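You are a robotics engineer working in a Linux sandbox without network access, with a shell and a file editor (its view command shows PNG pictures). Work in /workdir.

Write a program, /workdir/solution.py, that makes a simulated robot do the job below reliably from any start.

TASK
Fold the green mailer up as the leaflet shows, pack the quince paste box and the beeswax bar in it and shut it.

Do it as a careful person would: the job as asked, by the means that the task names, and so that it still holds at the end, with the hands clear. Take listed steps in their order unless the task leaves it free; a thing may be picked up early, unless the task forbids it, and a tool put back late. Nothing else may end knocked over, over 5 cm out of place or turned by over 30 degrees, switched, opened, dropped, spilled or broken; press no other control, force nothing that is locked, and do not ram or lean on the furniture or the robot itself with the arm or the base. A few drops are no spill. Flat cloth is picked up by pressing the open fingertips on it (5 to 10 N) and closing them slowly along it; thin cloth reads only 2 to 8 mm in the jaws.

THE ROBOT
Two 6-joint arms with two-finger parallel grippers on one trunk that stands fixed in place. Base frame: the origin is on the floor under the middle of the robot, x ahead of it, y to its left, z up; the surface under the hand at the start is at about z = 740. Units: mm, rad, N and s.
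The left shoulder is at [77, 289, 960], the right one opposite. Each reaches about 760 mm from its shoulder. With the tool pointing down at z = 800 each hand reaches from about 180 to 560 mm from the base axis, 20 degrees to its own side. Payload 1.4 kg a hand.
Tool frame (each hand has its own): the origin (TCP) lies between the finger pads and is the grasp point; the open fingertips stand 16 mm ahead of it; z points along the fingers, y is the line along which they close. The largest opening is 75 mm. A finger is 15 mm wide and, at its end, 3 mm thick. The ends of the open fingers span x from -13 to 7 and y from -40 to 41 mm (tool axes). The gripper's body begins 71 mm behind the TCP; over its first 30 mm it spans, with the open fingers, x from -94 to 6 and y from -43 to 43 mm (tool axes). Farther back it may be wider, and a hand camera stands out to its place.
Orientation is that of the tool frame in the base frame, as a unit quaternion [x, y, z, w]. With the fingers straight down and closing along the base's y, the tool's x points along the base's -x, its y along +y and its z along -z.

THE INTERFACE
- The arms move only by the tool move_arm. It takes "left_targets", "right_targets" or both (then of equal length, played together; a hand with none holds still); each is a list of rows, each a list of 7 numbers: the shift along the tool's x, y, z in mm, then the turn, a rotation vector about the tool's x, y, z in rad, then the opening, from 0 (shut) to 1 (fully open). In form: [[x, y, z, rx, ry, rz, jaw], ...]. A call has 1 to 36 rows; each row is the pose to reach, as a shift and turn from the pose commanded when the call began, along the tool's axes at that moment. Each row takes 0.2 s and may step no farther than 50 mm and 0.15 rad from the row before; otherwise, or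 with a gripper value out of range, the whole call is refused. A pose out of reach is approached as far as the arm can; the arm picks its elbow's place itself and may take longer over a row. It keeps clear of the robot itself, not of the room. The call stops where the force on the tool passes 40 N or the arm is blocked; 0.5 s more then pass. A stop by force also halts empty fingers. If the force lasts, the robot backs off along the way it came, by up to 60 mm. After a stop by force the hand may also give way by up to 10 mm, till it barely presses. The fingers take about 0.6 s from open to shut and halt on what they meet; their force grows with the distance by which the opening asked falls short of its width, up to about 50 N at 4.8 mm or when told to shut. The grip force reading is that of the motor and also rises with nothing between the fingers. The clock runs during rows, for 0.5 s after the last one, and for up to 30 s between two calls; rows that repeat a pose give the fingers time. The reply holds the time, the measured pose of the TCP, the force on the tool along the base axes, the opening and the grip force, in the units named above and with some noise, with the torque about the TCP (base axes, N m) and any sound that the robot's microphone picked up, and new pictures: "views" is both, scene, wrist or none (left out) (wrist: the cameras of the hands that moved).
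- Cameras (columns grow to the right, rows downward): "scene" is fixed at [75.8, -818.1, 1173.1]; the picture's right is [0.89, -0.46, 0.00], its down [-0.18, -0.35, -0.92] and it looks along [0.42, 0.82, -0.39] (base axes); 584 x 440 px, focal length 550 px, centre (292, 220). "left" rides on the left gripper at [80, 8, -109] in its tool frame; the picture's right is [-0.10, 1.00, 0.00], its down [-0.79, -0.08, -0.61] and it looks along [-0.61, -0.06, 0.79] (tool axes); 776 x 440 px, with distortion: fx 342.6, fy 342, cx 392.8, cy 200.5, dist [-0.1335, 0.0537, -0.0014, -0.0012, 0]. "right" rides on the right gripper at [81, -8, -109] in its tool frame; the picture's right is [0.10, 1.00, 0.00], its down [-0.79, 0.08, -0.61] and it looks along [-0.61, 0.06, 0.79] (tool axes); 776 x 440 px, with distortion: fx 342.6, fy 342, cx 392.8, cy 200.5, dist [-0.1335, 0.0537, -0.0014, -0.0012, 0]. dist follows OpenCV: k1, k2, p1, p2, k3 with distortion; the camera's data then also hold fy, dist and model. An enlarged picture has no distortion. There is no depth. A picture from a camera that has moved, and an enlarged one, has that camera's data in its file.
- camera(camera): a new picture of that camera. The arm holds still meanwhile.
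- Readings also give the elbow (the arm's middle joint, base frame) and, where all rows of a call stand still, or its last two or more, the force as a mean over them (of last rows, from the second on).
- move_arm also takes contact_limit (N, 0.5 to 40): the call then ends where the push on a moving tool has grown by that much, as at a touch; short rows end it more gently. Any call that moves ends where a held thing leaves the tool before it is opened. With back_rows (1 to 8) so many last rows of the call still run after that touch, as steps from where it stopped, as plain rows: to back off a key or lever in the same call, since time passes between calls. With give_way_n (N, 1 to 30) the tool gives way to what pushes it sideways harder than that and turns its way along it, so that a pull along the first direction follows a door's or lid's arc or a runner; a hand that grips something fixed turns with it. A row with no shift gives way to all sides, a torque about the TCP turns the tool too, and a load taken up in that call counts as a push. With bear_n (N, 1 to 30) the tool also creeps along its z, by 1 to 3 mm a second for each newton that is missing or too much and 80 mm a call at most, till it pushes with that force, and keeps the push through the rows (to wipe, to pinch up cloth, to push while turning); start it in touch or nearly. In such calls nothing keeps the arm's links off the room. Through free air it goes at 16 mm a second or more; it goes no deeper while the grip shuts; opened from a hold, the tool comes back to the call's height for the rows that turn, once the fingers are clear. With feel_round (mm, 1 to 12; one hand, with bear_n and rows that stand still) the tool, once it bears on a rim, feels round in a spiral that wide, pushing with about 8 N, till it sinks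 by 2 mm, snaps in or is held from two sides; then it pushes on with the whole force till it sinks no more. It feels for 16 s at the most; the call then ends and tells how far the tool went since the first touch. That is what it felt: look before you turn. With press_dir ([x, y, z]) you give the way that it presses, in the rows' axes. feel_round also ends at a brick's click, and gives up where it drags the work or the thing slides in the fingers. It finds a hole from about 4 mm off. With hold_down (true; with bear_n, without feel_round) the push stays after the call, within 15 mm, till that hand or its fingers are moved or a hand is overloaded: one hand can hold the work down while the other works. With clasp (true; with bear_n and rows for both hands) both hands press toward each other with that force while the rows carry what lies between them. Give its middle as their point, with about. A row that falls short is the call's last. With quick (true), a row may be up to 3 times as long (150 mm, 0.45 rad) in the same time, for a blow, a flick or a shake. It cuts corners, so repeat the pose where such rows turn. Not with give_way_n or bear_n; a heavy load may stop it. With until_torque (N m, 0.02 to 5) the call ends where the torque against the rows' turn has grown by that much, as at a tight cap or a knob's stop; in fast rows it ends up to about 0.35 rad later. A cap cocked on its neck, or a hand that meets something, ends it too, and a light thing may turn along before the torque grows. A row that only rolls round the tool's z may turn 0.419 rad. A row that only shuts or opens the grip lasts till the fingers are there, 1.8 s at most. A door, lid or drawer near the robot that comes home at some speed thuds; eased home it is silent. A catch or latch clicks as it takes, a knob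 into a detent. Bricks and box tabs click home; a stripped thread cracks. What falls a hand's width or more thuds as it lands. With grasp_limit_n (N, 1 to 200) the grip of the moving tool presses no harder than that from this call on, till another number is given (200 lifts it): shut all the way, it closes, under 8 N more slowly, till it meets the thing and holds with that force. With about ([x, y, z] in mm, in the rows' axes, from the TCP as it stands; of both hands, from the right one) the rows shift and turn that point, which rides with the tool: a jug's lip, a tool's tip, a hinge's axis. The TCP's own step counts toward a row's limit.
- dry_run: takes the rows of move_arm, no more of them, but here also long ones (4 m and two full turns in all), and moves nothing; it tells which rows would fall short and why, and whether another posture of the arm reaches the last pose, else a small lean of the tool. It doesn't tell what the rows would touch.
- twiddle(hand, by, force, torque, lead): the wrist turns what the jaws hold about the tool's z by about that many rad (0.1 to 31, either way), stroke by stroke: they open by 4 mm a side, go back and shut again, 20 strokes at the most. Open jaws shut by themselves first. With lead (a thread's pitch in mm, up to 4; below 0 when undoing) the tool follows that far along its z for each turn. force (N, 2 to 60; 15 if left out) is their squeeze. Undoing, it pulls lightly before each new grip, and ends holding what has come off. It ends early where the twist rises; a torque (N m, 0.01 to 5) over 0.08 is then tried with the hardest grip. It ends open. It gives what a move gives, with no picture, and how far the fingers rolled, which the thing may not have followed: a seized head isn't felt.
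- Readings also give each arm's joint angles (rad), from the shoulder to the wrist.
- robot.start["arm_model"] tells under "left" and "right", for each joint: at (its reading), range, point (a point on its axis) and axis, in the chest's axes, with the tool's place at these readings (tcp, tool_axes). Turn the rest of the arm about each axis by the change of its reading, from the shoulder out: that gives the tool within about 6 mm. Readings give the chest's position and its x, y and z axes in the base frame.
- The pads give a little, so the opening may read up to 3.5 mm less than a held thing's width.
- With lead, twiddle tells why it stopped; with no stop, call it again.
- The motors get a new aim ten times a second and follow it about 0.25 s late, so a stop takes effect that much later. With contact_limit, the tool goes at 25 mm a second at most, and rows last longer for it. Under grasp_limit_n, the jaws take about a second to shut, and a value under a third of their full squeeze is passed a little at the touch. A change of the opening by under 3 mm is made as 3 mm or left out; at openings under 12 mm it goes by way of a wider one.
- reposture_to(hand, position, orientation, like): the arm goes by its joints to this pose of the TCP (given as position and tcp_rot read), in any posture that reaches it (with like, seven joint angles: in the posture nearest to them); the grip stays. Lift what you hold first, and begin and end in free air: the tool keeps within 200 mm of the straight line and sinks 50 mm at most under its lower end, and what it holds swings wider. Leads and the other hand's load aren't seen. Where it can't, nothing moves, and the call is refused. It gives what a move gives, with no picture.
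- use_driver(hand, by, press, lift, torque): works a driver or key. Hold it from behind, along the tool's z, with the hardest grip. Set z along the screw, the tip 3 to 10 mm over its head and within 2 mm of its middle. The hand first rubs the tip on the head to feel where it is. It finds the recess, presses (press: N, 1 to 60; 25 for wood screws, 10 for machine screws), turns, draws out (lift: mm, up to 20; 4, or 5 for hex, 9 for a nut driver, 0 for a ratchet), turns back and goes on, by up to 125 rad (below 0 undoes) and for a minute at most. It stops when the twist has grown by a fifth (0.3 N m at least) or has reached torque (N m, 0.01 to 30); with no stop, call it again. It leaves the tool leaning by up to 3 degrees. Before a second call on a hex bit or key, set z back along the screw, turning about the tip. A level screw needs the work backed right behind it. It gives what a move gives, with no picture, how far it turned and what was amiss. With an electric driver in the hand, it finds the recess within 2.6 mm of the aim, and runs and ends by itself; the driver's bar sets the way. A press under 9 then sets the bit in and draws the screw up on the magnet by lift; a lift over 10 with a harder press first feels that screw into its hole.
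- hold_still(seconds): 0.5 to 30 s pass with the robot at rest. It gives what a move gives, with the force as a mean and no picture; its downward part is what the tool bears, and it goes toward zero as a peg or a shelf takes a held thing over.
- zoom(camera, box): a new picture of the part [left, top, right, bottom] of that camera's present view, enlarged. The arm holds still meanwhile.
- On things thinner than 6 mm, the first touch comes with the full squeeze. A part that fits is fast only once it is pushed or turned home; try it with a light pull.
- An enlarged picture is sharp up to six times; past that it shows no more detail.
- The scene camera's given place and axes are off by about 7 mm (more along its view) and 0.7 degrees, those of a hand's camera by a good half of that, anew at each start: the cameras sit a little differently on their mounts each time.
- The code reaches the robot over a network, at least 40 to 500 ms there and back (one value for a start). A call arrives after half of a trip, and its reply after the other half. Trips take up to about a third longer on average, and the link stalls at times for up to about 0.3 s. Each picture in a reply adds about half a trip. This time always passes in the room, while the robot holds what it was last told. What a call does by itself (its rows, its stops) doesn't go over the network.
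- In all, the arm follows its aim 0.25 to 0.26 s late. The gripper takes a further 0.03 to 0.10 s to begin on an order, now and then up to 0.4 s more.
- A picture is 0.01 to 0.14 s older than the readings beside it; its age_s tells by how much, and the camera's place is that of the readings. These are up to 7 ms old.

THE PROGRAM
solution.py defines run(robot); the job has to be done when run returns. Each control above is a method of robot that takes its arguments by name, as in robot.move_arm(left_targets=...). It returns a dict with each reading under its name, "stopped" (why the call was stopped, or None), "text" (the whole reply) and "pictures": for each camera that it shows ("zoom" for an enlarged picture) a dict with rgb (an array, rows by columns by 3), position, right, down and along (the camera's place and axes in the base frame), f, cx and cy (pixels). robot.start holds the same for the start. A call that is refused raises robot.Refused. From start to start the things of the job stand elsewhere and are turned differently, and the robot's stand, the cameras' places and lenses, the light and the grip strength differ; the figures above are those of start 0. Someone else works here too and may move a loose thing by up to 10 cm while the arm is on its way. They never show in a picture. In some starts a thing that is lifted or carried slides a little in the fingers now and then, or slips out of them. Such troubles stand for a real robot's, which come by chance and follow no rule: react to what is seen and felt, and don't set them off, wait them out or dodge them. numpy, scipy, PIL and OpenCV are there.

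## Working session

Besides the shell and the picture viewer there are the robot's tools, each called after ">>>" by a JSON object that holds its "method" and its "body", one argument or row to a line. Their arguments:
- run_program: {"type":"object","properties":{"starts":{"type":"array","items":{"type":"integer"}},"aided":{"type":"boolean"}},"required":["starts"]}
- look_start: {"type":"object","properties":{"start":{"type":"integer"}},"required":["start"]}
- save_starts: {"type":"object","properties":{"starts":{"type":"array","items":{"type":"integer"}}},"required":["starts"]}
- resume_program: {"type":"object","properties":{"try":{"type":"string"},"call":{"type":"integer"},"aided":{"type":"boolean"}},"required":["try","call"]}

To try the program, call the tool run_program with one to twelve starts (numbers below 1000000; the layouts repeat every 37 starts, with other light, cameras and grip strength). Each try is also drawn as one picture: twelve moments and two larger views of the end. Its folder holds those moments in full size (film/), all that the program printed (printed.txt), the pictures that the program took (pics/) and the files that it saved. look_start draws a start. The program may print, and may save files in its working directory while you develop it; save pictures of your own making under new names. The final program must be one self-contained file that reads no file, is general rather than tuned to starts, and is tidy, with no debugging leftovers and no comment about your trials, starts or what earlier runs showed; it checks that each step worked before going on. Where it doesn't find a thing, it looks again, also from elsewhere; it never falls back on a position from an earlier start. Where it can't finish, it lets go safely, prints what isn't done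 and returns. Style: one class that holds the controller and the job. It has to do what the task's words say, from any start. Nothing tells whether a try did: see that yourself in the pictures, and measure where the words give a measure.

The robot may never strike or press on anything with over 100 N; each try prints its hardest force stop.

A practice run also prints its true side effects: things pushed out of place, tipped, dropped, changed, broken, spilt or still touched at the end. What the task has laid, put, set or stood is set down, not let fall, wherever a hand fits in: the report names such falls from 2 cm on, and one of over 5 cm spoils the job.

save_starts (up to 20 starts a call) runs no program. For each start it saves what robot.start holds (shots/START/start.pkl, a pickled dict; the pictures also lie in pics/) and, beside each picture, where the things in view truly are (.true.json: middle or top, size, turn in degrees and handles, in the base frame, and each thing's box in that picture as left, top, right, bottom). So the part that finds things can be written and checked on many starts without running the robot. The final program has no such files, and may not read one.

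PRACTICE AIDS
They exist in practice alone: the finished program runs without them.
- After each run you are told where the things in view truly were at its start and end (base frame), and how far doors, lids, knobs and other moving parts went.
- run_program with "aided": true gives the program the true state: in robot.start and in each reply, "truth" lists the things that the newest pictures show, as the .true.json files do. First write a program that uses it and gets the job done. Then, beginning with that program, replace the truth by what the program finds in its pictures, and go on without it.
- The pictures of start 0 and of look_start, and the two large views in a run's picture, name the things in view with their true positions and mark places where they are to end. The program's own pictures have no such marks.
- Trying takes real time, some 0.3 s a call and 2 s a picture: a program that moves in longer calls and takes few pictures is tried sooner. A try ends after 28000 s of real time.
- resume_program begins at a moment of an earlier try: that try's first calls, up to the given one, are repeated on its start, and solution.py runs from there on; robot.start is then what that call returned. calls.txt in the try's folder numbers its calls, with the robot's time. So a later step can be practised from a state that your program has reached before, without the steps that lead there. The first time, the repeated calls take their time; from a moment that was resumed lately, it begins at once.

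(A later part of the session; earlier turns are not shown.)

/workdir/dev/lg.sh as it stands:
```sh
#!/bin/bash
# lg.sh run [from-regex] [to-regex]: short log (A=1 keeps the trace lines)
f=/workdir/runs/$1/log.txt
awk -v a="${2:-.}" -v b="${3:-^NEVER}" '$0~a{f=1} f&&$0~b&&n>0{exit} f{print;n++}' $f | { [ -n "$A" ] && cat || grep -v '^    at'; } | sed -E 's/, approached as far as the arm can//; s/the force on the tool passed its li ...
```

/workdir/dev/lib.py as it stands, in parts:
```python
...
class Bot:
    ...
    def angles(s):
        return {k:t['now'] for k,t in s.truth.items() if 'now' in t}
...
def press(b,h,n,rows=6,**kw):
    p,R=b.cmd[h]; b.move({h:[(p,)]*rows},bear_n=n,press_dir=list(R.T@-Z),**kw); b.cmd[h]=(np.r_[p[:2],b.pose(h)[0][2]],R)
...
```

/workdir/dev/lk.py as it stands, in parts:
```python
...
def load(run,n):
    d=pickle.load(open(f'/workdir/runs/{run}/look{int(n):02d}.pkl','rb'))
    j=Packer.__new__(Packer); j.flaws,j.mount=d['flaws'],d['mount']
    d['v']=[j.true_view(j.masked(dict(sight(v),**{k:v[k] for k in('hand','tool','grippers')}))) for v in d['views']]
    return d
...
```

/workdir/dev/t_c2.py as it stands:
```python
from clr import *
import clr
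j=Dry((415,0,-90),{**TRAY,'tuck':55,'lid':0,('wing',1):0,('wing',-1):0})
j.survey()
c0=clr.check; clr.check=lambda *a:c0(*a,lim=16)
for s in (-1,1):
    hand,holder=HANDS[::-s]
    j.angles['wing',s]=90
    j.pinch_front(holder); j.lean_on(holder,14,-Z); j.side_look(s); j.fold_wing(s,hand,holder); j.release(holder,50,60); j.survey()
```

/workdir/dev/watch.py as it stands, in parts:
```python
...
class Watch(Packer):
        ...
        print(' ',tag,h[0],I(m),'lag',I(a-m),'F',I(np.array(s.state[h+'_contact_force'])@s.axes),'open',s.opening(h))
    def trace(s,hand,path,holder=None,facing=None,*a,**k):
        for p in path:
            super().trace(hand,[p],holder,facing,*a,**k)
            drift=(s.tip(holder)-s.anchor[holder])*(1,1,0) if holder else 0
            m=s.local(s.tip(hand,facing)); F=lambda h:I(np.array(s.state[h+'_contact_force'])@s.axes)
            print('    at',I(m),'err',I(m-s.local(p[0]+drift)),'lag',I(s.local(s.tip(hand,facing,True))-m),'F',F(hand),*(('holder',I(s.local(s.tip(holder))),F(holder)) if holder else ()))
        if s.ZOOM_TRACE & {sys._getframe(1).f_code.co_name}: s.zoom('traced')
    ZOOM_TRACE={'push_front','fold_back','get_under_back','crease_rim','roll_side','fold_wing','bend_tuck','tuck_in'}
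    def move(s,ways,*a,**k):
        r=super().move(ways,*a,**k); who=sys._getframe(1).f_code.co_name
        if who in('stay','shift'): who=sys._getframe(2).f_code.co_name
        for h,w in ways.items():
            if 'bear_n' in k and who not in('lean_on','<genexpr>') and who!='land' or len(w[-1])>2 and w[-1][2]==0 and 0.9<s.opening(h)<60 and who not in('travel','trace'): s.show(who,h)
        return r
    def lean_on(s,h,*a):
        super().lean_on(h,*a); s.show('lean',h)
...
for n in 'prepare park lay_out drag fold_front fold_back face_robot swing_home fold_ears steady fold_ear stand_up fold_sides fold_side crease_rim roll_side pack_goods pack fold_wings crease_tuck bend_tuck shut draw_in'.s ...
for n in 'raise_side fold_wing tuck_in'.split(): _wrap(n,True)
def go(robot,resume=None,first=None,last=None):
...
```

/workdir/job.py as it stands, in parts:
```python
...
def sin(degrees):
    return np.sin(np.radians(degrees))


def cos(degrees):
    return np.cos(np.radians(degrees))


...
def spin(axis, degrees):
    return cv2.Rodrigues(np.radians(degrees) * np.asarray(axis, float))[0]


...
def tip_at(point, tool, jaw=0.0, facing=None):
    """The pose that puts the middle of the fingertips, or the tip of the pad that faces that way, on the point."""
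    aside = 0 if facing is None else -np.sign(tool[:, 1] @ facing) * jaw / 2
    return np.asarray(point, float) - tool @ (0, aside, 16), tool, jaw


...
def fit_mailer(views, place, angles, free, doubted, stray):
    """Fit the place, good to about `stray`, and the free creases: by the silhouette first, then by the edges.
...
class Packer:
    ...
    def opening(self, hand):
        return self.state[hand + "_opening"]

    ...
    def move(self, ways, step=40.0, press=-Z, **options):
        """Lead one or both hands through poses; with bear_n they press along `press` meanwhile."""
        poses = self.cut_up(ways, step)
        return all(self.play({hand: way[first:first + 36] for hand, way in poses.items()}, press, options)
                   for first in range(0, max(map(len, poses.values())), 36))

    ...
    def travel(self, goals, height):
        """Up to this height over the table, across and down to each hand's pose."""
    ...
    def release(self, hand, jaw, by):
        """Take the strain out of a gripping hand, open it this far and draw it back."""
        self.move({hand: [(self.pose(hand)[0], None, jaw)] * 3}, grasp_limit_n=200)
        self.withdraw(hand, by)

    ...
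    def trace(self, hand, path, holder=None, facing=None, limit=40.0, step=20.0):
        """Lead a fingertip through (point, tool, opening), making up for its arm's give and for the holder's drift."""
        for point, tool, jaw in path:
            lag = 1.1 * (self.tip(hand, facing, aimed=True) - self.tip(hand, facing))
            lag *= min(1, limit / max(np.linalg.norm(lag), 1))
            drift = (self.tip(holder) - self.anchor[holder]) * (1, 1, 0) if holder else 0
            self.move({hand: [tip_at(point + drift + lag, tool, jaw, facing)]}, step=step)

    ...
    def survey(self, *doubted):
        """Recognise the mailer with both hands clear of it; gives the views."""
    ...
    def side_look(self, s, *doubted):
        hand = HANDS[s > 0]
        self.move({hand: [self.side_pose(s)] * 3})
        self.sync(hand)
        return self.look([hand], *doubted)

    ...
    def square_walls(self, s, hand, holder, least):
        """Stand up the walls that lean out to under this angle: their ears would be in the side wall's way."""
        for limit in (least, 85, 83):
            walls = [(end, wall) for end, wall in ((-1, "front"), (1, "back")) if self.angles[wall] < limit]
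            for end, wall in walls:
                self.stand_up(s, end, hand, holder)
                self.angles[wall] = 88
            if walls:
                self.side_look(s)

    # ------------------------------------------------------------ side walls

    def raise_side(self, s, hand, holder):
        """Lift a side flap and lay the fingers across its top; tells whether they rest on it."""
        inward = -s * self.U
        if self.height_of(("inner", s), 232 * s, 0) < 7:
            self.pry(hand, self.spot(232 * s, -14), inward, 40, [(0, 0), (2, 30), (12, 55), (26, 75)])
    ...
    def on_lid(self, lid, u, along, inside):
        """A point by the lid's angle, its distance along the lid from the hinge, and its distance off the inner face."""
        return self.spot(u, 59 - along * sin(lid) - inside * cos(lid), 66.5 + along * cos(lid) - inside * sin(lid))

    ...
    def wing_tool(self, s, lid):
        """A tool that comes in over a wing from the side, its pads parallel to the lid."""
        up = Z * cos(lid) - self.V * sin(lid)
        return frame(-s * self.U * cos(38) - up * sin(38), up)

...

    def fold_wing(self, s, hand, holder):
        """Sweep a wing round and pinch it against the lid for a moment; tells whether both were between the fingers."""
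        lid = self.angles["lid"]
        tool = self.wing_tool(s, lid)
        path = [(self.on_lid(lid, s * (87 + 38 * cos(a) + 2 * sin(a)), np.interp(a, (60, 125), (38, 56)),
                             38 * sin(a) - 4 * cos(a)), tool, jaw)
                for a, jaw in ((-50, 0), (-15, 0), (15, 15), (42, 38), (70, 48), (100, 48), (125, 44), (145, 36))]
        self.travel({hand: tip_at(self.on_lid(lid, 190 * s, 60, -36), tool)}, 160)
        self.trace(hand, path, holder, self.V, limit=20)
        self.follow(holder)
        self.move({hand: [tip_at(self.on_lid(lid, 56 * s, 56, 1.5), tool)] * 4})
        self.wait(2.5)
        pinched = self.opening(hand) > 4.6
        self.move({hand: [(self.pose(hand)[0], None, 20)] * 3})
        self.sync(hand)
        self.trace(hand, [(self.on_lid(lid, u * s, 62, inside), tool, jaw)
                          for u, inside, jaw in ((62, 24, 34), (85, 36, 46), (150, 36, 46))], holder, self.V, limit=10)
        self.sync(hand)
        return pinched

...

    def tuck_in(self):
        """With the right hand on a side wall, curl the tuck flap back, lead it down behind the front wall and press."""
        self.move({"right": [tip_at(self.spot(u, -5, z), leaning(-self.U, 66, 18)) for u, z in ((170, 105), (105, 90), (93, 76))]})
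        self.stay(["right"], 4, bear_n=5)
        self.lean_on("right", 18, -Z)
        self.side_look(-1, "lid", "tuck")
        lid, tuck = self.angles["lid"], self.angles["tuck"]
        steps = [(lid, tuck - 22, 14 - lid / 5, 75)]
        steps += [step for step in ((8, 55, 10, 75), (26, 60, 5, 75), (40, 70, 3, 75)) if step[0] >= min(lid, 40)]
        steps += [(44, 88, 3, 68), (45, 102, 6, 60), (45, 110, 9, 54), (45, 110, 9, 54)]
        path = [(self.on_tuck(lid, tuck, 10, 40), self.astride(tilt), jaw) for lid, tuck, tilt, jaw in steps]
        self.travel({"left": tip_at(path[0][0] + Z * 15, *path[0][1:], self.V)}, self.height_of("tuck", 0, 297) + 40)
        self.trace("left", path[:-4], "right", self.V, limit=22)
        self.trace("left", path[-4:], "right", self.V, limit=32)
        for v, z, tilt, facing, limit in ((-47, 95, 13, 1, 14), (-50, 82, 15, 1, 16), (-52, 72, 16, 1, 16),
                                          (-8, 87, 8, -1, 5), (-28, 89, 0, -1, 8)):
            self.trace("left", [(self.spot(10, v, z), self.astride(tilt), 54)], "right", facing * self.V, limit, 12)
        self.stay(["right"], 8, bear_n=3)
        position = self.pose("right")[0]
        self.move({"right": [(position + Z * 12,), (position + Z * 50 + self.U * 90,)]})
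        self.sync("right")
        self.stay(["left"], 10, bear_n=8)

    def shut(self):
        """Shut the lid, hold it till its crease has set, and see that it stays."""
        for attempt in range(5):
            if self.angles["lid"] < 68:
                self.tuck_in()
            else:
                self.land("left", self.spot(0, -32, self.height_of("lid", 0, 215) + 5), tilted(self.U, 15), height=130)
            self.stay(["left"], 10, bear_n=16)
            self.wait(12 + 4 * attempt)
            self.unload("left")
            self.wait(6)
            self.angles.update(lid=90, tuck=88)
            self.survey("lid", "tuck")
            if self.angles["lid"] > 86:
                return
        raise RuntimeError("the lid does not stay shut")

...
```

```bash
cd /workdir; ls runs/067_start3 | head -30; W=190 dev/lg.sh 067_start3 | head -150
```

```text
at304.pkl
at328.pkl
at337.pkl
at359.pkl
at378.pkl
at402.pkl
at406.pkl
at425.pkl
at445.pkl
at465.pkl
at478.pkl
at496.pkl
at507.pkl
at531.pkl
at561.pkl
at596.pkl
at620.pkl
calls.txt
film
film.png
log.txt
look01.pkl
look02.pkl
look03.pkl
look04.pkl
look05.pkl
look06.pkl
look07.pkl
look08.pkl
look09.pkl
==== roll_side -1 left right call 304 t447
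  #314 traced off [0,3,1] Rfe=87 front=88 Rbe=89 back=86 Lr=98 Li=63 Lo=89 Lfe=90 Lbe=90
  roll_side l [-92,-9,22] lag [-5,-1,0] F [-7,-3,6] open 10.2
  !! 317 464.6 ['heard: click,click']
  roll_side l [-84,-12,69] lag [-1,2,-2] F [-2,-3,5] open 0.0
  roll_side l [-83,-11,66] lag [-2,1,-4] F [-6,-2,11] open 0.0
  roll_side l [-81,-12,65] lag [-4,2,-7] F [-10,-1,19] open 0.0
  leave_ridge l [-82,-11,66] lag [-3,1,-2] F [-5,2,8] open 0.0
  look01 l [0.69,0.68] [434,-15,-97] err [2,3,0] front=87(88) back=86(88) lid=2(-1) Lo=91(90) | back=88 Lr=93 Li=86
==== steady 1 26 call 328 t485
  look02 r+l [0.88] [432,-16,-96] err [0,1,0] front=88(88) back=88(88) lid=-1(-1) | 
  lean l [-52,-16,2] lag [1,3,-6] F [-5,-7,25] open 0.0
==== fold_side 1 right left call 337 t498
==== raise_side 1 right left call 337 t498
  pry r [199,-15,7] lag [-35,1,0] F [14,3,7] open 60.9
  look03 r [0.87] [444,-14,-91] err [1,0,0] front=88(88) back=89(89) lid=1(1) Ro=1(0) Ri=12(12) | Ri=12
  scoop r [221,-12,0] lag [-11,1,0] F [17,2,10] open 0.0
  raise_side r [84,-12,80] lag [2,-1,-2] F [0,1,9] open 0.0
  #359 raise_side off [1,0,0] Rfe=90 Ro=90 Rr=32 Ri=37
==== crease_rim 1 right left call 359 t531
  lean r [79,-13,67] lag [7,0,-7] F [0,-1,17] open 0.0
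  crease_rim l [-56,-14,4] lag [2,0,-1] F [0,-1,8] open 0.0
  lean l [-55,-15,2] lag [2,2,-4] F [-4,-6,19] open 0.0
  leave_ridge r [81,-13,69] lag [4,-1,-2] F [0,1,6] open 0.0
  look04 r [0.81] [443,-14,-91] err [0,1,1] front=87(88) back=94(89) lid=-7(0) Ro=45(45) Ri=28(22) | Rfe=88 Ro=45 Rr=58 Ri=22
==== roll_side 1 right left call 378 t560
  #388 traced off [-5,-1,-2] Rfe=90 Ro=89 Rr=98 Ri=63
  roll_side r [92,-7,23] lag [5,-3,-1] F [7,1,9] open 9.9
  !! 391 577.7 ['heard: click,click']
  roll_side r [84,-11,70] lag [1,1,-2] F [1,-3,4] open 0.0
  roll_side r [82,-11,68] lag [3,1,-4] F [6,-3,11] open 0.0
  roll_side r [81,-12,66] lag [4,2,-7] F [12,-4,19] open 0.0
  leave_ridge r [81,-11,68] lag [4,1,-2] F [4,1,8] open 0.0
  look05 r [0.83] [448,-11,-88] err [0,2,0] front=88(89) back=94(89) lid=-8(-1) Ro=90(90) | Rbe=90 Rr=93 Ri=86
==== pack_goods  call 402 t598
  look06 l+r [0.86] [450,-11,-88] err [3,3,1] lid=-3(-1) | 
==== swing_home  call 406 t601
  look07 l+r [0.84] [449,-14,-88] err [2,-1,1] lid=-3(-1) | 
  pinch_front l [-23,-61,41] lag [-1,0,0] F [-2,-3,0] open 2.4
  look08 l+r [0.78] [413,3,-89] err [3,3,1] lid=-2(-1) | front=90
==== pack quince paste box -30 call 425 t627
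  take l [-460,27,8] lag [1,2,0] F [0,0,3] open 47.7
  took quince paste box left [439.7 462.3 740. ] truth [437.8 456.6  -1.3] 47.7
  pack l [-190,-13,86] lag [0,3,4] F [0,-1,-3] open 47.7
  look09 l+r [0.77] [410,3,-91] err [1,2,0] lid=-2(-1) | 
  set_down l [-31,2,10] lag [2,2,-1] F [0,0,3] open 47.7
  contains True [-30.6   5.3  12. ] 0 -1.0
==== pack beeswax bar 30 call 445 t657
  take r [460,22,8] lag [-1,-1,1] F [-1,0,0] open 41.7
  took beeswax bar right [ 432.1 -456.3  740. ] truth [ 428.9 -455.3 -174.3] 41.7
  pack r [189,-12,86] lag [1,2,4] F [0,1,-2] open 41.7
  look10 l+r [0.76] [414,4,-92] err [5,3,-1] lid=-2(-1) | 
  set_down r [31,2,11] lag [-1,2,-1] F [1,-1,2] open 41.7
  contains True [30.9  7.8 12. ] 0 179.0
==== crease_tuck  call 465 t685
  look11 l+r [0.89] [412,3,-90] err [3,2,0] lid=-3(-2) tuck=-1(-0) | lid=-2
  crease_tuck r [57,62,146] lag [0,1,-6] F [0,-3,2] open 2.1
  crease_tuck r [55,30,140] lag [5,1,-2] F [0,-3,8] open 2.1
  look12 l [0.78] [419,2,-90] err [7,0,0] lid=23(26) | lid=26
==== bend_tuck  call 478 t703
  #487 traced off [3,-1,-1] back=91 lid=24 tuck=110
  look13 l+r [0.79] [422,7,-89] err [3,3,2] lid=-5(-4) tuck=57(57) | back=90 lid=-4 tuck=57
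==== fold_wings  call 496 t728
  look14 r+l [0.67,0.67] [422,9,-89] err [3,6,1] lid=-5(-4) | 
  pinch_front r [23,-62,40] lag [2,1,-1] F [-1,2,1] open 2.4
  lean r [18,-60,39] lag [7,0,-4] F [5,-4,14] open 2.4
  look15 l [0.83] [428,13,-89] err [4,3,0] lid=-4(-4) | 
==== fold_wing -1 left right call 507 t745
  #517 traced off [4,1,0] back=91 lid=27 Lw=17 tuck=43
  #524 traced off [5,-1,-1] lid=24 Lw=11
  #525 fold_wing off [5,-1,-1] 
  look16 l+r [0.75] [426,15,-87] err [2,2,0] lid=-1(24) | tuck=46
==== swing_home  call 531 t779
  look17 l+r [0.77] [426,13,-87] err [3,0,1] lid=5(4) | lid=4
  pinch_front l [-23,-60,41] lag [-2,1,0] F [-1,-2,0] open 2.4
  look18 l+r [0.71] [411,2,-90] err [3,3,0] lid=-2(4) | 
  look19 r+l [0.56,0.56] [411,3,-92] err [3,4,-2] lid=-3(4) | 
  pinch_front r [23,-62,40] lag [2,2,-2] F [2,-1,0] open 2.4
  lean r [17,-60,39] lag [8,0,-4] F [5,-3,14] open 2.4
  look20 l [0.68,0.68] [416,6,-92] err [4,2,0] lid=4(4) | 
==== fold_wing -1 left right call 561 t822
  #571 traced off [2,0,0] lid=-3 Lw=138
  fold_wing l [-56,52,125] lag [0,2,-3] F [-3,-5,4] open 6.0
  #578 traced off [3,1,0] back=90 Lw=99
  #579 fold_wing off [3,1,0] 
  look21 l+r [0.73] [420,7,-90] err [3,2,0] lid=-11(-2) | 
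  look22 l+r [0.68,0.68] [419,7,-90] err [2,2,0] lid=-4(-2) | 
  pinch_front l [-23,-60,41] lag [-3,-1,-1] F [1,1,2] open 2.4
  lean l [-17,-60,40] lag [-8,-1,-4] F [-6,-4,15] open 2.4
  look23 r [0.76] [418,3,-90] err [0,3,0] lid=-5(-2) | 
==== fold_wing 1 right left call 596 t873
  #606 traced off [-1,6,0] lid=-8 Rw=141
  fold_wing r [57,62,123] lag [-1,1,-1] F [2,-3,2] open 6.3
  #613 traced off [-1,4,1] lid=-5 Rw=99
  #614 fold_wing off [-1,4,1] 
  look24 l+r [0.62,0.62] [427,1,-94] err [2,3,1] lid=-9(-5) | 
==== shut  call 620 t906
==== tuck_in  call 620 t906
  tuck_in r [92,-6,70] lag [1,1,-2] F [1,-2,6] open 0.0
  lean r [86,-6,67] lag [7,1,-6] F [5,-3,18] open 0.0
  look25 l [0.77] [429,3,-93] err [3,2,1] lid=-4(-3) tuck=46(46) | 
  !! 628 924.6 ["left hand out of reach: row 17 (row 17: the arm can't take that pose from this posture; short by 11.0 mm and 0.07 ra"]
  #633 traced off [3,1,1] lid=42 tuck=68
  #638 traced off [3,1,1] lid=47 tuck=111
  #640 traced off [3,1,1] lid=60 tuck=113
  #642 traced off [3,1,1] lid=64 tuck=115
  #644 traced off [3,1,1] lid=73
  #646 traced off [3,1,1] lid=69
  #648 traced off [3,1,0] back=91 lid=72 Rw=102 tuck=102
  tuck_in r [88,-7,68] lag [7,0,-2] F [-1,1,9] open 0.0
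  tuck_in l [13,-53,70] lag [-4,-9,-2] F [0,0,3] open 53.7
  #652 tuck_in off [7,5,0] lid=88 Rw=99 tuck=91
  shut l [13,-53,64] lag [-4,-10,-4] F [-2,-3,18] open 53.4
  look26 l+r [0.78] [424,1,-93] err [2,3,0] lid=86(92) tuck=85(88) | lid=92 tuck=88
The mailer is folded,packed and shut.
  #662 end off [2,3,0] 
```

View /workdir/runs/067_start3/film.png

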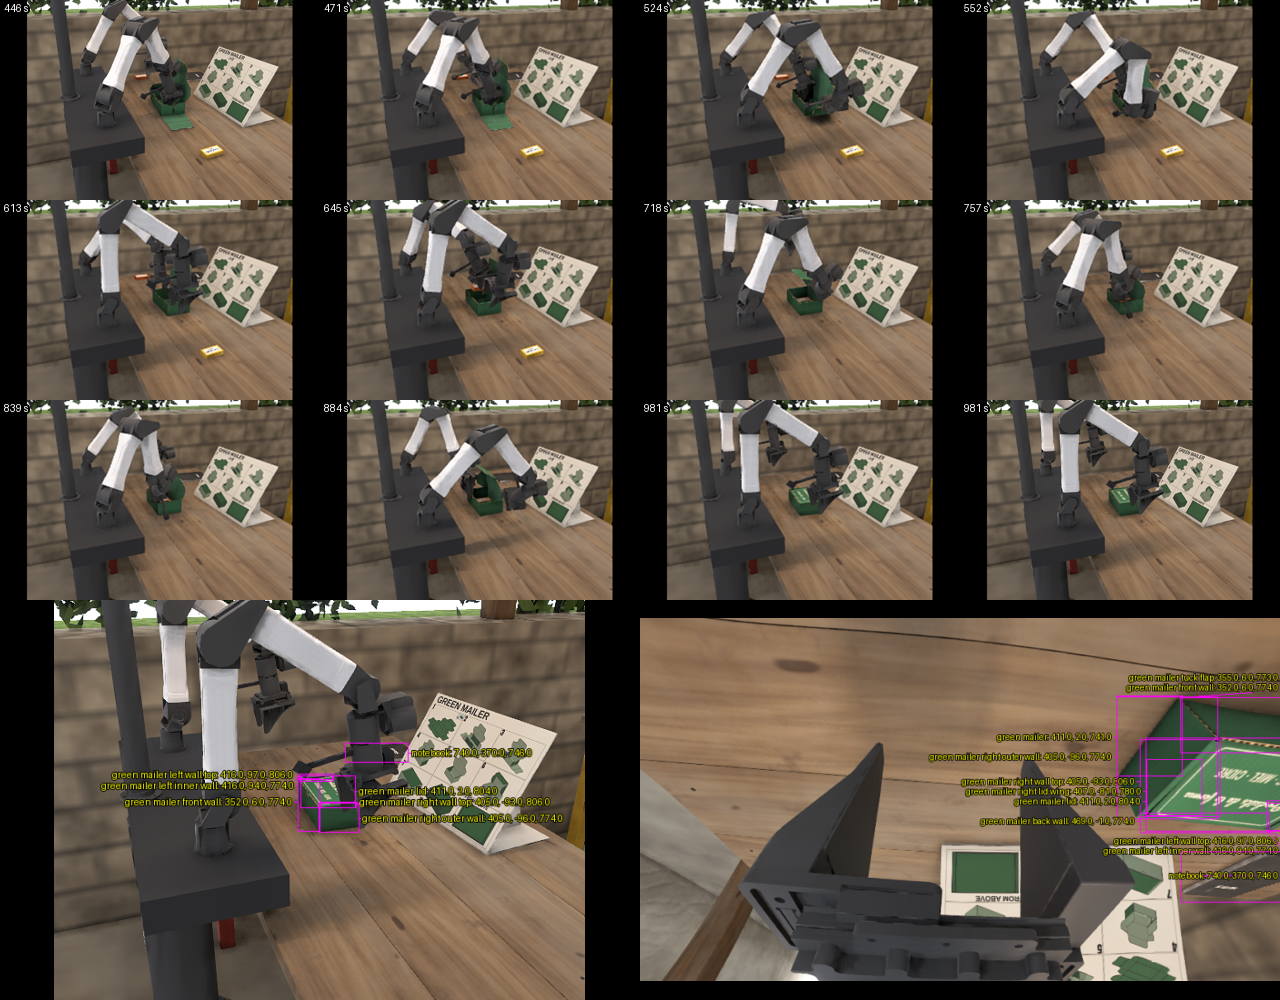

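```bash
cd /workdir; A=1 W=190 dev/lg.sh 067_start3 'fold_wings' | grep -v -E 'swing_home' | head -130
```

```text
==== fold_wings  call 496 t728
  look14 r+l [0.67,0.67] [422,9,-89] err [3,6,1] lid=-5(-4) | 
    at [65,-62,73] err [-2,-1,1] lag [2,1,-1] F [1,0,2]
    at [23,-62,40] err [0,-1,-1] lag [2,2,-1] F [1,-3,2]
  pinch_front r [23,-62,40] lag [2,1,-1] F [-1,2,1] open 2.4
  lean r [18,-60,39] lag [7,0,-4] F [5,-4,14] open 2.4
  look15 l [0.83] [428,13,-89] err [4,3,0] lid=-4(-4) | 
==== fold_wing -1 left right call 507 t745
    at [-111,93,100] err [0,-1,-2] lag [0,1,2] F [-2,6,-1] holder [19,-66,38] [4,-2,15]
    at [-123,77,104] err [2,1,1] lag [-1,0,1] F [-1,5,0] holder [18,-66,38] [7,-5,18]
    at [-126,57,105] err [0,1,0] lag [0,-1,2] F [-1,4,-2] holder [18,-66,38] [7,-4,15]
    at [-120,43,106] err [-1,3,0] lag [1,-3,2] F [-2,5,-2] holder [18,-66,38] [7,-4,16]
    at [-105,30,109] err [-2,2,0] lag [3,-6,2] F [-4,6,-1] holder [18,-66,38] [7,-4,16]
    at [-87,29,117] err [-3,5,-1] lag [7,-11,3] F [-8,7,0] holder [18,-66,38] [7,-4,16]
    at [-66,27,126] err [3,-3,2] lag [4,-10,2] F [-5,6,0] holder [18,-66,38] [7,-4,15]
    at [-56,33,126] err [3,-6,2] lag [2,-5,0] F [-1,-3,2] holder [18,-66,38] [6,-3,16]
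  #517 traced off [4,1,0] back=91 lid=27 Lw=17 tuck=43
    at [-62,41,129] err [1,2,-1] lag [-1,-2,1] F [0,-1,0] holder [19,-66,38] [5,-2,15]
    at [-85,29,132] err [2,1,1] lag [-1,-3,0] F [1,3,-1] holder [18,-67,38] [5,-2,16]
    at [-153,25,134] err [0,-2,3] lag [-1,-1,-2] F [1,-4,1] holder [17,-67,38] [4,-2,15]
  #524 traced off [5,-1,-1] lid=24 Lw=11
  #525 fold_wing off [5,-1,-1] 
  look16 l+r [0.75] [426,15,-87] err [2,2,0] lid=-1(24) | tuck=46
  look17 l+r [0.77] [426,13,-87] err [3,0,1] lid=5(4) | lid=4
    at [-66,-62,72] err [1,-1,0] lag [-1,1,0] F [0,-1,2]
    at [-23,-61,42] err [0,0,1] lag [-1,2,-1] F [-2,-2,2]
  pinch_front l [-23,-60,41] lag [-2,1,0] F [-1,-2,0] open 2.4
    at [-24,-62,42] err [-1,0,-2] lag [-1,1,2] F [1,2,-3]
    at [-25,-72,43] err [-2,1,-1] lag [1,-1,3] F [1,3,-4]
    at [-22,-81,44] err [0,-1,0] lag [1,1,3] F [1,3,-4]
    at [-19,-80,45] err [0,-1,1] lag [1,2,2] F [-2,-3,1]
    at [-15,-75,45] err [0,1,1] lag [2,1,2] F [0,0,1]
    at [-13,-75,42] err [1,1,1] lag [1,0,1] F [-1,0,1]
  look18 l+r [0.71] [411,2,-90] err [3,3,0] lid=-2(4) | 
  look19 r+l [0.56,0.56] [411,3,-92] err [3,4,-2] lid=-3(4) | 
    at [65,-62,74] err [-2,-1,2] lag [2,1,-2] F [0,-1,2]
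    at [24,-63,41] err [1,-2,0] lag [1,3,-2] F [1,0,1]
  pinch_front r [23,-62,40] lag [2,2,-2] F [2,-1,0] open 2.4
  lean r [17,-60,39] lag [8,0,-4] F [5,-3,14] open 2.4
  look20 l [0.68,0.68] [416,6,-92] err [4,2,0] lid=4(4) | 
==== fold_wing -1 left right call 561 t822
    at [-112,89,105] err [0,0,-2] lag [0,0,2] F [0,3,0] holder [18,-63,38] [5,-2,15]
    at [-123,71,106] err [2,0,1] lag [-2,1,1] F [0,5,-2] holder [18,-63,38] [6,-2,16]
    at [-128,53,104] err [-1,1,0] lag [0,0,2] F [-1,4,-1] holder [18,-63,38] [6,-2,16]
    at [-120,38,103] err [-1,2,0] lag [1,-2,2] F [-3,3,-1] holder [18,-63,38] [5,-2,16]
    at [-107,28,104] err [-3,4,-1] lag [4,-7,3] F [-8,5,0] holder [18,-63,38] [6,-3,15]
    at [-83,13,111] err [2,-6,-3] lag [2,-2,6] F [-3,3,-2] holder [17,-64,38] [9,-3,20]
    at [-68,21,123] err [1,-2,3] lag [1,0,4] F [-1,0,-2] holder [17,-63,38] [8,-4,15]
    at [-59,31,124] err [0,-1,4] lag [1,1,0] F [-2,-4,2] holder [17,-63,38] [6,-2,16]
  #571 traced off [2,0,0] lid=-3 Lw=138
  fold_wing l [-56,52,125] lag [0,2,-3] F [-3,-5,4] open 6.0
    at [-61,32,127] err [1,1,0] lag [-1,-1,0] F [0,4,-2] holder [20,-65,38] [6,-2,16]
    at [-85,21,125] err [1,1,-1] lag [-1,-2,1] F [0,2,-3] holder [19,-65,38] [8,-3,16]
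    at [-152,18,127] err [0,-2,1] lag [0,-1,0] F [2,-3,1] holder [19,-64,38] [7,-2,14]
  #578 traced off [3,1,0] back=90 Lw=99
  #579 fold_wing off [3,1,0] 
  look21 l+r [0.73] [420,7,-90] err [3,2,0] lid=-11(-2) | 
  look22 l+r [0.68,0.68] [419,7,-90] err [2,2,0] lid=-4(-2) | 
    at [-65,-61,73] err [2,0,1] lag [-2,0,-1] F [0,0,3]
    at [-23,-61,41] err [0,0,0] lag [-3,1,-1] F [-2,-2,2]
  pinch_front l [-23,-60,41] lag [-3,-1,-1] F [1,1,2] open 2.4
  lean l [-17,-60,40] lag [-8,-1,-4] F [-6,-4,15] open 2.4
  look23 r [0.76] [418,3,-90] err [0,3,0] lid=-5(-2) | 
==== fold_wing 1 right left call 596 t873
    at [112,97,100] err [1,2,-2] lag [-1,-2,2] F [1,6,-1] holder [-19,-58,39] [-5,-1,14]
    at [124,76,102] err [-1,-1,-1] lag [0,-2,2] F [1,4,-1] holder [-19,-58,39] [-6,-1,15]
    at [126,58,105] err [0,1,0] lag [0,-3,3] F [0,6,-3] holder [-19,-58,39] [-6,-2,14]
    at [120,43,108] err [1,3,1] lag [-1,-6,2] F [2,5,-1] holder [-18,-58,39] [-5,-1,14]
    at [108,31,109] err [3,3,-1] lag [-4,-9,3] F [6,5,-2] holder [-18,-58,39] [-7,-4,17]
    at [83,18,117] err [-3,-8,-2] lag [-2,-2,5] F [2,3,-2] holder [-18,-57,39] [-5,-3,16]
    at [69,31,129] err [-1,0,4] lag [-1,-2,2] F [2,-3,1] holder [-18,-57,39] [-6,-3,15]
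    at [60,38,125] err [0,-2,1] lag [-2,-1,1] F [2,-4,1] holder [-18,-57,39] [-7,-2,15]
  #606 traced off [-1,6,0] lid=-8 Rw=141
  fold_wing r [57,62,123] lag [-1,1,-1] F [2,-3,2] open 6.3
    at [62,41,129] err [-1,0,-1] lag [1,0,1] F [-1,2,-2] holder [-20,-58,39] [-7,-2,16]
    at [86,31,131] err [0,2,-1] lag [1,-2,2] F [0,4,-2] holder [-20,-58,39] [-6,-2,17]
    at [150,27,134] err [0,-1,3] lag [1,-1,0] F [-1,-4,1] holder [-20,-58,39] [-6,-2,16]
  #613 traced off [-1,4,1] lid=-5 Rw=99
  #614 fold_wing off [-1,4,1] 
  look24 l+r [0.62,0.62] [427,1,-94] err [2,3,1] lid=-9(-5) | 
==== shut  call 620 t906
==== tuck_in  call 620 t906
  tuck_in r [92,-6,70] lag [1,1,-2] F [1,-2,6] open 0.0
  lean r [86,-6,67] lag [7,1,-6] F [5,-3,18] open 0.0
  look25 l [0.77] [429,3,-93] err [3,2,1] lid=-4(-3) tuck=46(46) | 
  !! 628 924.6 ["left hand out of reach: row 17 (row 17: the arm can't take that pose from this posture; short by 11.0 mm and 0.07 ra"]
    at [10,57,219] err [0,2,0] lag [0,-2,0] F [-3,-5,-3] holder [87,-8,67] [5,-3,20]
    at [6,8,193] err [-3,-1,-7] lag [3,-2,7] F [1,0,-2] holder [87,-8,67] [6,-2,19]
    at [10,-29,178] err [1,2,4] lag [2,-3,4] F [4,5,2] holder [87,-8,67] [5,-2,18]
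    at [10,-55,144] err [1,-2,2] lag [1,-2,3] F [3,4,2] holder [87,-8,67] [5,-2,19]
  #633 traced off [3,1,1] lid=42 tuck=68
    at [9,-56,127] err [0,-5,3] lag [1,3,0] F [0,-1,4] holder [87,-8,67] [6,-3,20]
    at [9,-52,113] err [-1,-7,-2] lag [2,9,2] F [0,-2,3] holder [87,-8,66] [4,-1,18]
    at [8,-45,110] err [-1,-4,-3] lag [3,14,5] F [2,0,2] holder [87,-8,66] [5,-4,20]
    at [9,-40,115] err [-1,0,3] lag [3,15,3] F [-3,-7,2] holder [87,-8,66] [6,-2,21]
  #638 traced off [3,1,1] lid=47 tuck=111
    at [9,-47,92] err [0,0,-3] lag [3,13,5] F [1,2,2] holder [87,-8,66] [5,-2,20]
  #640 traced off [3,1,1] lid=60 tuck=113
    at [9,-47,84] err [0,3,2] lag [4,12,3] F [0,-1,6] holder [87,-8,66] [4,-2,20]
  #642 traced off [3,1,1] lid=64 tuck=115
    at [9,-47,74] err [0,4,2] lag [4,8,2] F [-2,-4,8] holder [87,-8,66] [4,-2,20]
  #644 traced off [3,1,1] lid=73
    at [11,3,90] err [2,11,3] lag [0,-7,-1] F [-3,-3,4] holder [87,-8,66] [4,-1,20]
  #646 traced off [3,1,1] lid=69
    at [12,-16,90] err [4,12,1] lag [-3,-19,-3] F [-2,1,2] holder [87,-8,66] [4,-1,19]
  #648 traced off [3,1,0] back=91 lid=72 Rw=102 tuck=102
  tuck_in r [88,-7,68] lag [7,0,-2] F [-1,1,9] open 0.0
  tuck_in l [13,-53,70] lag [-4,-9,-2] F [0,0,3] open 53.7
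  #652 tuck_in off [7,5,0] lid=88 Rw=99 tuck=91
  shut l [13,-53,64] lag [-4,-10,-4] F [-2,-3,18] open 53.4
  look26 l+r [0.78] [424,1,-93] err [2,3,0] lid=86(92) tuck=85(88) | lid=92 tuck=88
The mailer is folded,packed and shut.
  #662 end off [2,3,0] 
```

```bash
cd /workdir; cat dev/lk.py; python3 dev/lk.py 067_start3 24 26
```

```text
"""lk.py run n [n ...]: overlays of the tracker's result (yellow) and the truth (magenta) on the looks"""
import sys,pickle,numpy as np,cv2
sys.path.insert(0,'/workdir')
from job import *
from PIL import Image
def load(run,n):
    d=pickle.load(open(f'/workdir/runs/{run}/look{int(n):02d}.pkl','rb'))
    j=Packer.__new__(Packer); j.flaws,j.mount=d['flaws'],d['mount']
    d['v']=[j.true_view(j.masked(dict(sight(v),**{k:v[k] for k in('hand','tool','grippers')}))) for v in d['views']]
    return d
def draw(im,v,place,ang,col):
    P=folded(place,ang); px=project(v,carried(P,PANEL,BORDER+Z*1.5))
    for p in px[np.isfinite(px[:,0])]:
        if abs(p).max()<3000: cv2.circle(im,(int(p[0]),int(p[1])),1,col,-1)
if __name__=='__main__':
    out=[]
    for n in sys.argv[2:]:
        d=load(sys.argv[1],n)
        for v in d['v']:
            im=np.ascontiguousarray(v['rgb']).copy()
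            if 'truth' in d: draw(im,v,d['truth'],d['angles'],(255,0,255))
            draw(im,v,*d['after'],(255,255,0)); cv2.putText(im,f"{n} {v['hand']}",(5,20),0,0.7,(255,255,255),2); out.append(im)
    if len(out)%2: out.append(out[0]*0)
    W=np.vstack([np.hstack(out[i:i+2]) for i in range(0,len(out),2)]); Image.fromarray(W).save('/workdir/pics/m.png')
```

View /workdir/pics/m.png

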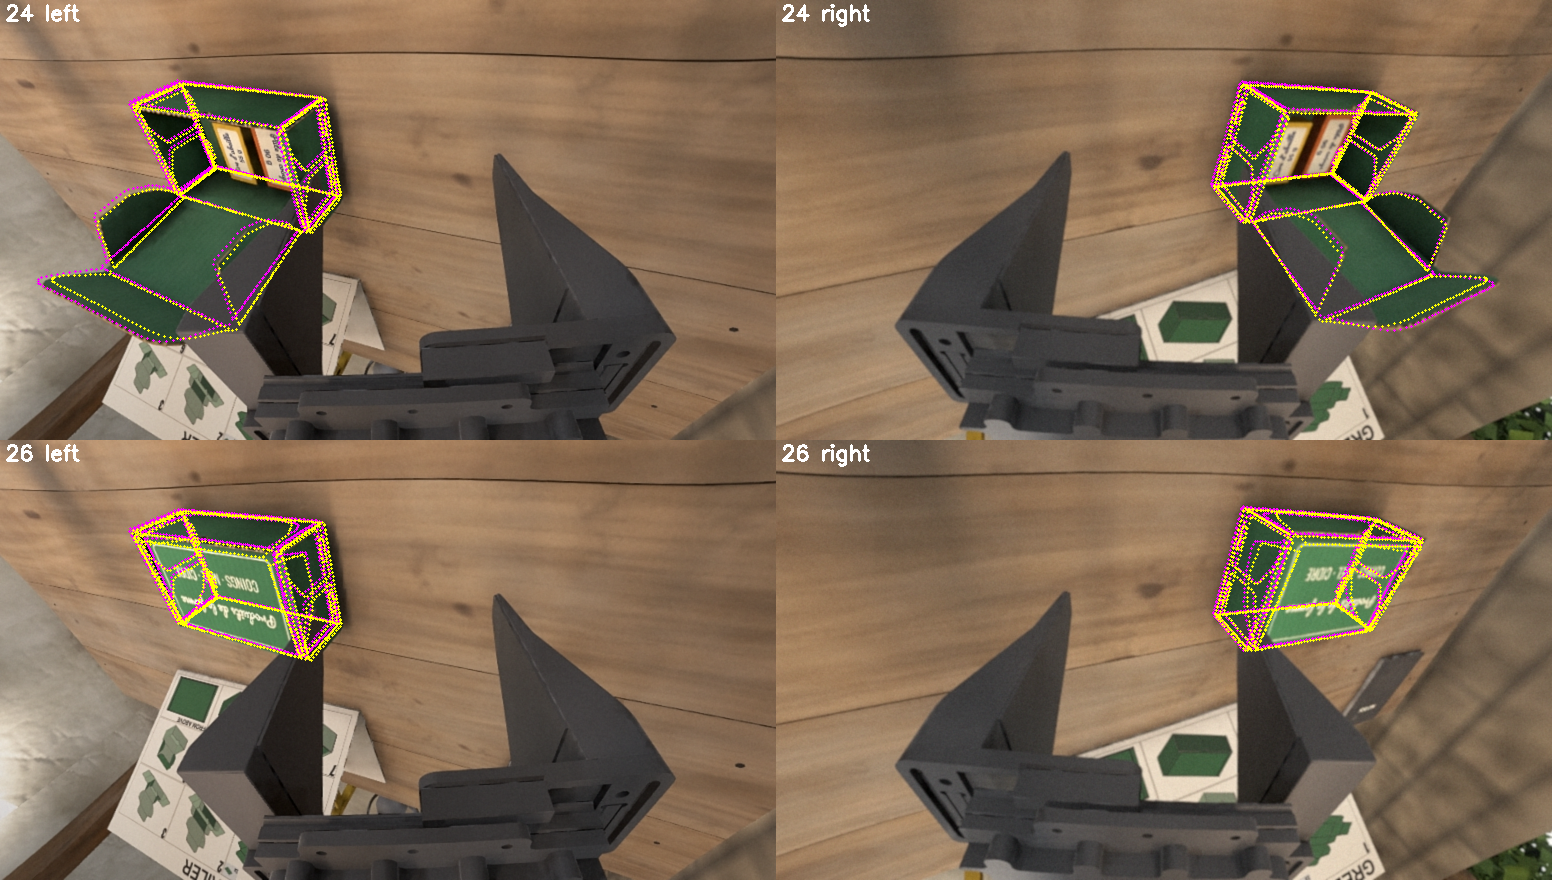

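```bash
cd /workdir; cat > dev/t_w.py <<'E'
import sys; sys.path.insert(0,'/workdir/dev')
from lk import *
np.set_printoptions(precision=0,suppress=True)
for run,n,s,start in (('067_start3',13,-1,97),('067_start3',13,1,97),('067_start3',16,-1,97),('067_start3',16,-1,35),('067_start3',21,-1,97),('067_start3',21,-1,35),('067_start3',24,1,97),('067_start3',24,1,35),('067_start3',24,-1,97)):
    d=load(run,n); pl,a=d['before']; a={**a,('wing',s):start}
    f=fit_mailer(d['v'],pl,a,['lid',('wing',s)],[('wing',s)],12)
    print(n,s,start,round(f[0],2),f[1]-d['truth'],{k:(round(v),d['angles'].get(k)) for k,v in f[2].items()})
for lid in (90,60):
    d=load('067_start3',26); pl,a=d['before']
    for free in (['lid'],['lid','tuck']):
        f=fit_mailer(d['v'],pl,{**a,'lid':lid},free,free,12); print(lid,round(f[0],2),f[1]-d['truth'],f[2])
E
python3 dev/t_w.py
```

```text
13 -1 97 0.58 [4. 3. 1.] {'lid': (-6, -4.4), ('wing', -1): (117, 0.6)}
13 1 97 0.64 [4. 3. 1.] {'lid': (-3, -4.4), ('wing', 1): (-2, -0.8)}
16 -1 97 0.79 [2. 2. 0.] {'lid': (-1, 24.3), ('wing', -1): (24, 11.3)}
16 -1 35 0.79 [ 2.  2. -0.] {'lid': (-1, 24.3), ('wing', -1): (25, 11.3)}
21 -1 97 0.74 [3. 2. 0.] {'lid': (-11, -2.4), ('wing', -1): (79, 99.1)}
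21 -1 35 0.75 [3. 2. 0.] {'lid': (-11, -2.4), ('wing', -1): (51, 99.1)}
24 1 97 0.64 [2. 3. 1.] {'lid': (-9, -4.7), ('wing', 1): (96, 99.0)}
24 1 35 0.66 [2. 3. 1.] {'lid': (-14, -4.7), ('wing', 1): (35, 99.0)}
24 -1 97 0.63 [ 2.  3. -0.] {'lid': (-13, -4.7), ('wing', -1): (83, 98.8)}
90 0.72 [0. 3. 0.] {'lid': np.float64(86.49520826913583)}
90 0.78 [2. 3. 0.] {'lid': np.float64(86.41755409095042), 'tuck': np.float64(85.15559972907866)}
60 0.72 [0. 3. 0.] {'lid': np.float64(86.44712139101289)}
60 0.78 [2. 3. 0.] {'lid': np.float64(86.40773528410436), 'tuck': np.float64(85.16010800114474)}
```

```bash
cd /workdir; python3 - <<'E'
s=open('job.py').read()
def rep(a,b):
    global s
    assert s.count(a)==1,(s.count(a),a)
    s=s.replace(a,b)
rep('''    def fold_wing(self, s, hand, holder):
''','''    def crease_wing(self, s, hand, holder):
        """Pinch a wing and twist it part of the way round, as a push on the flat wing would only tip the lid."""
        def grip(a, jaw=0.0, back=0.0):
            tool = self.wing_tool(s, lid)
            tool = spin(Z * cos(lid) - self.V * sin(lid), -s * a) @ tool
            return self.on_lid(lid, s * (87 + 26 * cos(a)), 52, 26 * sin(a)) - tool[:, 2] * back, tool, jaw

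        lid, wing = self.angles["lid"], self.angles.get(("wing", s), 0)
        self.travel({hand: tip_at(*grip(wing, 56, 75))}, 160)
        self.trace(hand, [grip(wing, 56, back) for back in (35, 0)], holder)
        self.move({hand: [(None, None, 0)]})
        if self.opening(hand) > 1:
            self.trace(hand, [grip(a) for a in (40, 75, 35)], holder, limit=8)
            self.angles["wing", s] = 35
        self.release(hand, 30, 65)

    def fold_wing(self, s, hand, holder):
''')
rep('''((-50, 0), (-15, 0), (15, 15), (42, 38), (70, 48), (100, 48), (125, 44), (145, 36))]
        self.travel({hand: tip_at(self.on_lid(lid, 190 * s, 60, -36), tool)}, 160)''','''((-35, 0), (5, 10), (42, 38), (70, 48), (100, 48), (125, 44), (145, 36))]
        self.travel({hand: tip_at(self.on_lid(lid, 175 * s, 60, -28), tool)}, 160)''')
rep('''np.interp(a, (60, 125), (38, 56)),''','''np.interp(a, (60, 125), (42, 56)),''')
rep('''pinched = self.opening(hand) > 4.6''','''pinched = self.opening(hand) > 4.2''')
rep('''                    self.side_look(s)
                    pinched = self.fold_wing(s, hand, holder)
                self.release(holder, 50, 60)
                self.angles["wing", s] = 97 * pinched
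                self.survey()
''','''                    self.side_look(s)
                    self.crease_wing(s, hand, holder)
                    pinched = self.fold_wing(s, hand, holder)
                if pinched:
                    self.angles["wing", s] = 99
                self.release(holder, 50, 60)
                self.survey()
''')
rep('''    def tuck_in(self):
        """With the right hand on a side wall, curl the tuck flap back, lead it down behind the front wall and press."""''',
'''    def tuck_in(self, farther):
        """With the right hand on a side wall, curl the tuck flap back, lead it down behind the front wall and press."""''')
rep('''        steps += [(44, 88, 3, 68), (45, 102, 6, 60), (45, 110, 9, 54), (45, 110, 9, 54)]''',
'''        steps += [(44, 88, 3, 68), (45, 102, 6, 60)] + [(45, 110 + farther, 9, 54)] * 2''')
rep('''        for v, z, tilt, facing, limit in ((-47, 95, 13, 1, 14), (-50, 82, 15, 1, 16), (-52, 72, 16, 1, 16),
                                          (-8, 87, 8, -1, 5), (-28, 89, 0, -1, 8)):''','''        for v, z, tilt, facing, limit in ((farther - 47, 95, 13, 1, 14), (farther - 50, 82, 15, 1, 16),
                                          (-52, 72, 16, 1, 16), (-8, 87, 8, -1, 5), (-28, 89, 0, -1, 8)):''')
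rep('''                self.tuck_in()''','''                self.tuck_in(3 * attempt)''')
rep('''if self.angles["lid"] > 86:''','''if self.angles["lid"] > 82:''')
open('job.py','w').write(s)
w=open('dev/watch.py').read()
w=w.replace("'raise_side fold_wing tuck_in'","'raise_side crease_wing fold_wing tuck_in'")
w=w.replace("ZOOM_TRACE={'push_front','fold_back','get_under_back','crease_rim','roll_side','fold_wing','bend_tuck','tuck_in'}","ZOOM_TRACE={'push_front','fold_back','crease_rim','roll_side','crease_wing','fold_wing','bend_tuck','tuck_in'}")
open('dev/watch.py','w').write(w)
E
cd dev; sed -i "s/j.angles\['wing',s\]=90/j.angles['wing',s]=0/; s/j.side_look(s); j.fold_wing/j.side_look(s); j.crease_wing(s,hand,holder); j.fold_wing/" t_c2.py; python3 t_c2.py | grep -v -E 'spread_out' | cut -c1-170; cd ..; python3 dev/t_fake.py | tail -12
```

```text
travel/pinch_front r [ 93 -61  90] slack 0.63 maxx 443 
trace/pinch_front r [ 67 -61  72] slack 0.66 maxx 442 f2-Rr 12; f2-Ri 11
trace/pinch_front r [ 23 -61  41] slack 0.72 maxx 437 f2-Rr 12; f2-Ri 12
side_look l [-205  -50  100] slack 0.74 maxx 494 
travel/crease_wing l [-172   59  165] slack 0.49 maxx 563 
trace/crease_wing l [-141   59  140] slack 0.53 maxx 560 
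trace/crease_wing l [-113   59  118] slack 0.43 maxx 561 
trace/crease_wing l [-107   42  118] slack -0.64 maxx 462 f2-Lw 12
trace/crease_wing l [-94  34 118] slack -0.85 maxx 454 
trace/crease_wing l [-108   44  118] slack -0.53 maxx 464 f2-Lw 10
shift/withdraw l [-150   15  159] slack -0.40 maxx 447 
travel/fold_wing l [-175   87  126] slack 0.51 maxx 591 
trace/fold_wing l [-117   84  108] slack 0.44 maxx 585 
trace/fold_wing l [-125   65  108] slack 0.47 maxx 565 
trace/fold_wing l [-117   56  108] slack 0.44 maxx 557 f1-Lw 1
trace/fold_wing l [-102   49  111] slack 0.38 maxx 551 f1-Lw 3
trace/fold_wing l [-82  45 117] slack 0.30 maxx 549 f2-lid 10; f1-Lw 7
trace/fold_wing l [-67  48 122] slack 0.24 maxx 552 f2-lid 11; f1-Lw 2
trace/fold_wing l [-57  52 122] slack 0.21 maxx 557 f2-lid 11; f1-Lw 1
fold_wing l [-56  58 122] slack 0.21 maxx 562 f1-lid 2; f1-Lw 1
trace/fold_wing l [-62  52 128] slack 0.23 maxx 557 f2-lid 10; f1-Lw 1
trace/fold_wing l [-85  46 128] slack 0.31 maxx 550 f2-lid 10; f1-Lw 5
trace/fold_wing l [-150   46  128] slack 0.57 maxx 548 f1-Lw 14
shift/withdraw r [ 72 -61  75] slack 0.65 maxx 442 f2-Rr 12; f2-Ri 12
travel/pinch_front l [-93 -61  90] slack 0.63 maxx 444 
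trace/pinch_front l [-67 -61  72] slack 0.66 maxx 442 f1-Lo 15; f1-Lr 11; f1-Li 13
trace/pinch_front l [-23 -61  41] slack 0.72 maxx 437 f1-Lo 15; f1-Lr 12; f1-Li 13
side_look r [205 -50 100] slack 0.74 maxx 494 
travel/crease_wing r [172  59 165] slack 0.49 maxx 563 
trace/crease_wing r [141  59 140] slack 0.53 maxx 560 
trace/crease_wing r [113  59 118] slack 0.43 maxx 561 
trace/crease_wing r [107  42 118] slack -0.64 maxx 462 f1-Rw 12
trace/crease_wing r [ 94  34 118] slack -0.85 maxx 454 
trace/crease_wing r [108  44 118] slack -0.53 maxx 464 f1-Rw 10
shift/withdraw r [150  15 159] slack -0.40 maxx 447 
travel/fold_wing r [175  87 126] slack 0.51 maxx 591 
trace/fold_wing r [117  84 108] slack 0.44 maxx 585 
trace/fold_wing r [125  65 108] slack 0.47 maxx 565 
trace/fold_wing r [117  56 108] slack 0.44 maxx 557 f2-Rw 1
trace/fold_wing r [102  49 111] slack 0.38 maxx 551 f2-Rw 3
trace/fold_wing r [ 82  45 117] slack 0.30 maxx 549 f1-lid 10; f2-Rw 7
trace/fold_wing r [ 67  48 122] slack 0.24 maxx 552 f1-lid 11; f2-Rw 3
trace/fold_wing r [ 57  52 122] slack 0.21 maxx 557 f1-lid 11; f2-Rw 1
fold_wing r [ 56  58 122] slack 0.21 maxx 562 f1-lid 2; f1-Rw 0
trace/fold_wing r [ 62  52 128] slack 0.23 maxx 557 f1-lid 10; f2-Rw 0
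trace/fold_wing r [ 85  46 128] slack 0.31 maxx 550 f1-lid 10; f2-Rw 5
trace/fold_wing r [150  46 128] slack 0.57 maxx 548 f2-Rw 15
shift/withdraw l [-72 -61  75] slack 0.65 maxx 442 f1-Lo 15; f1-Lr 12; f1-Li 13
   slack left -1.07 ['trace', 'crease_wing', 'fold_wings']
   slack left -0.53 ['release', 'crease_wing', 'fold_wings']
   slack left -0.5 ['shift', 'withdraw', 'release', 'crease_wing', 'fold_wings']
   slack left -0.4 ['travel', 'fold_wing', 'fold_wings']
   slack right -0.64 ['trace', 'crease_wing', 'fold_wings']
   slack right -1.05 ['trace', 'crease_wing', 'fold_wings']
   slack right -1.07 ['trace', 'crease_wing', 'fold_wings']
   slack right -0.53 ['release', 'crease_wing', 'fold_wings']
   slack right -0.5 ['shift', 'withdraw', 'release', 'crease_wing', 'fold_wings']
   slack right -0.4 ['travel', 'fold_wing', 'fold_wings']
fold the wings 413 calls 712 s 61 pics
shut the lid 440 calls 775 s 64 pics
```

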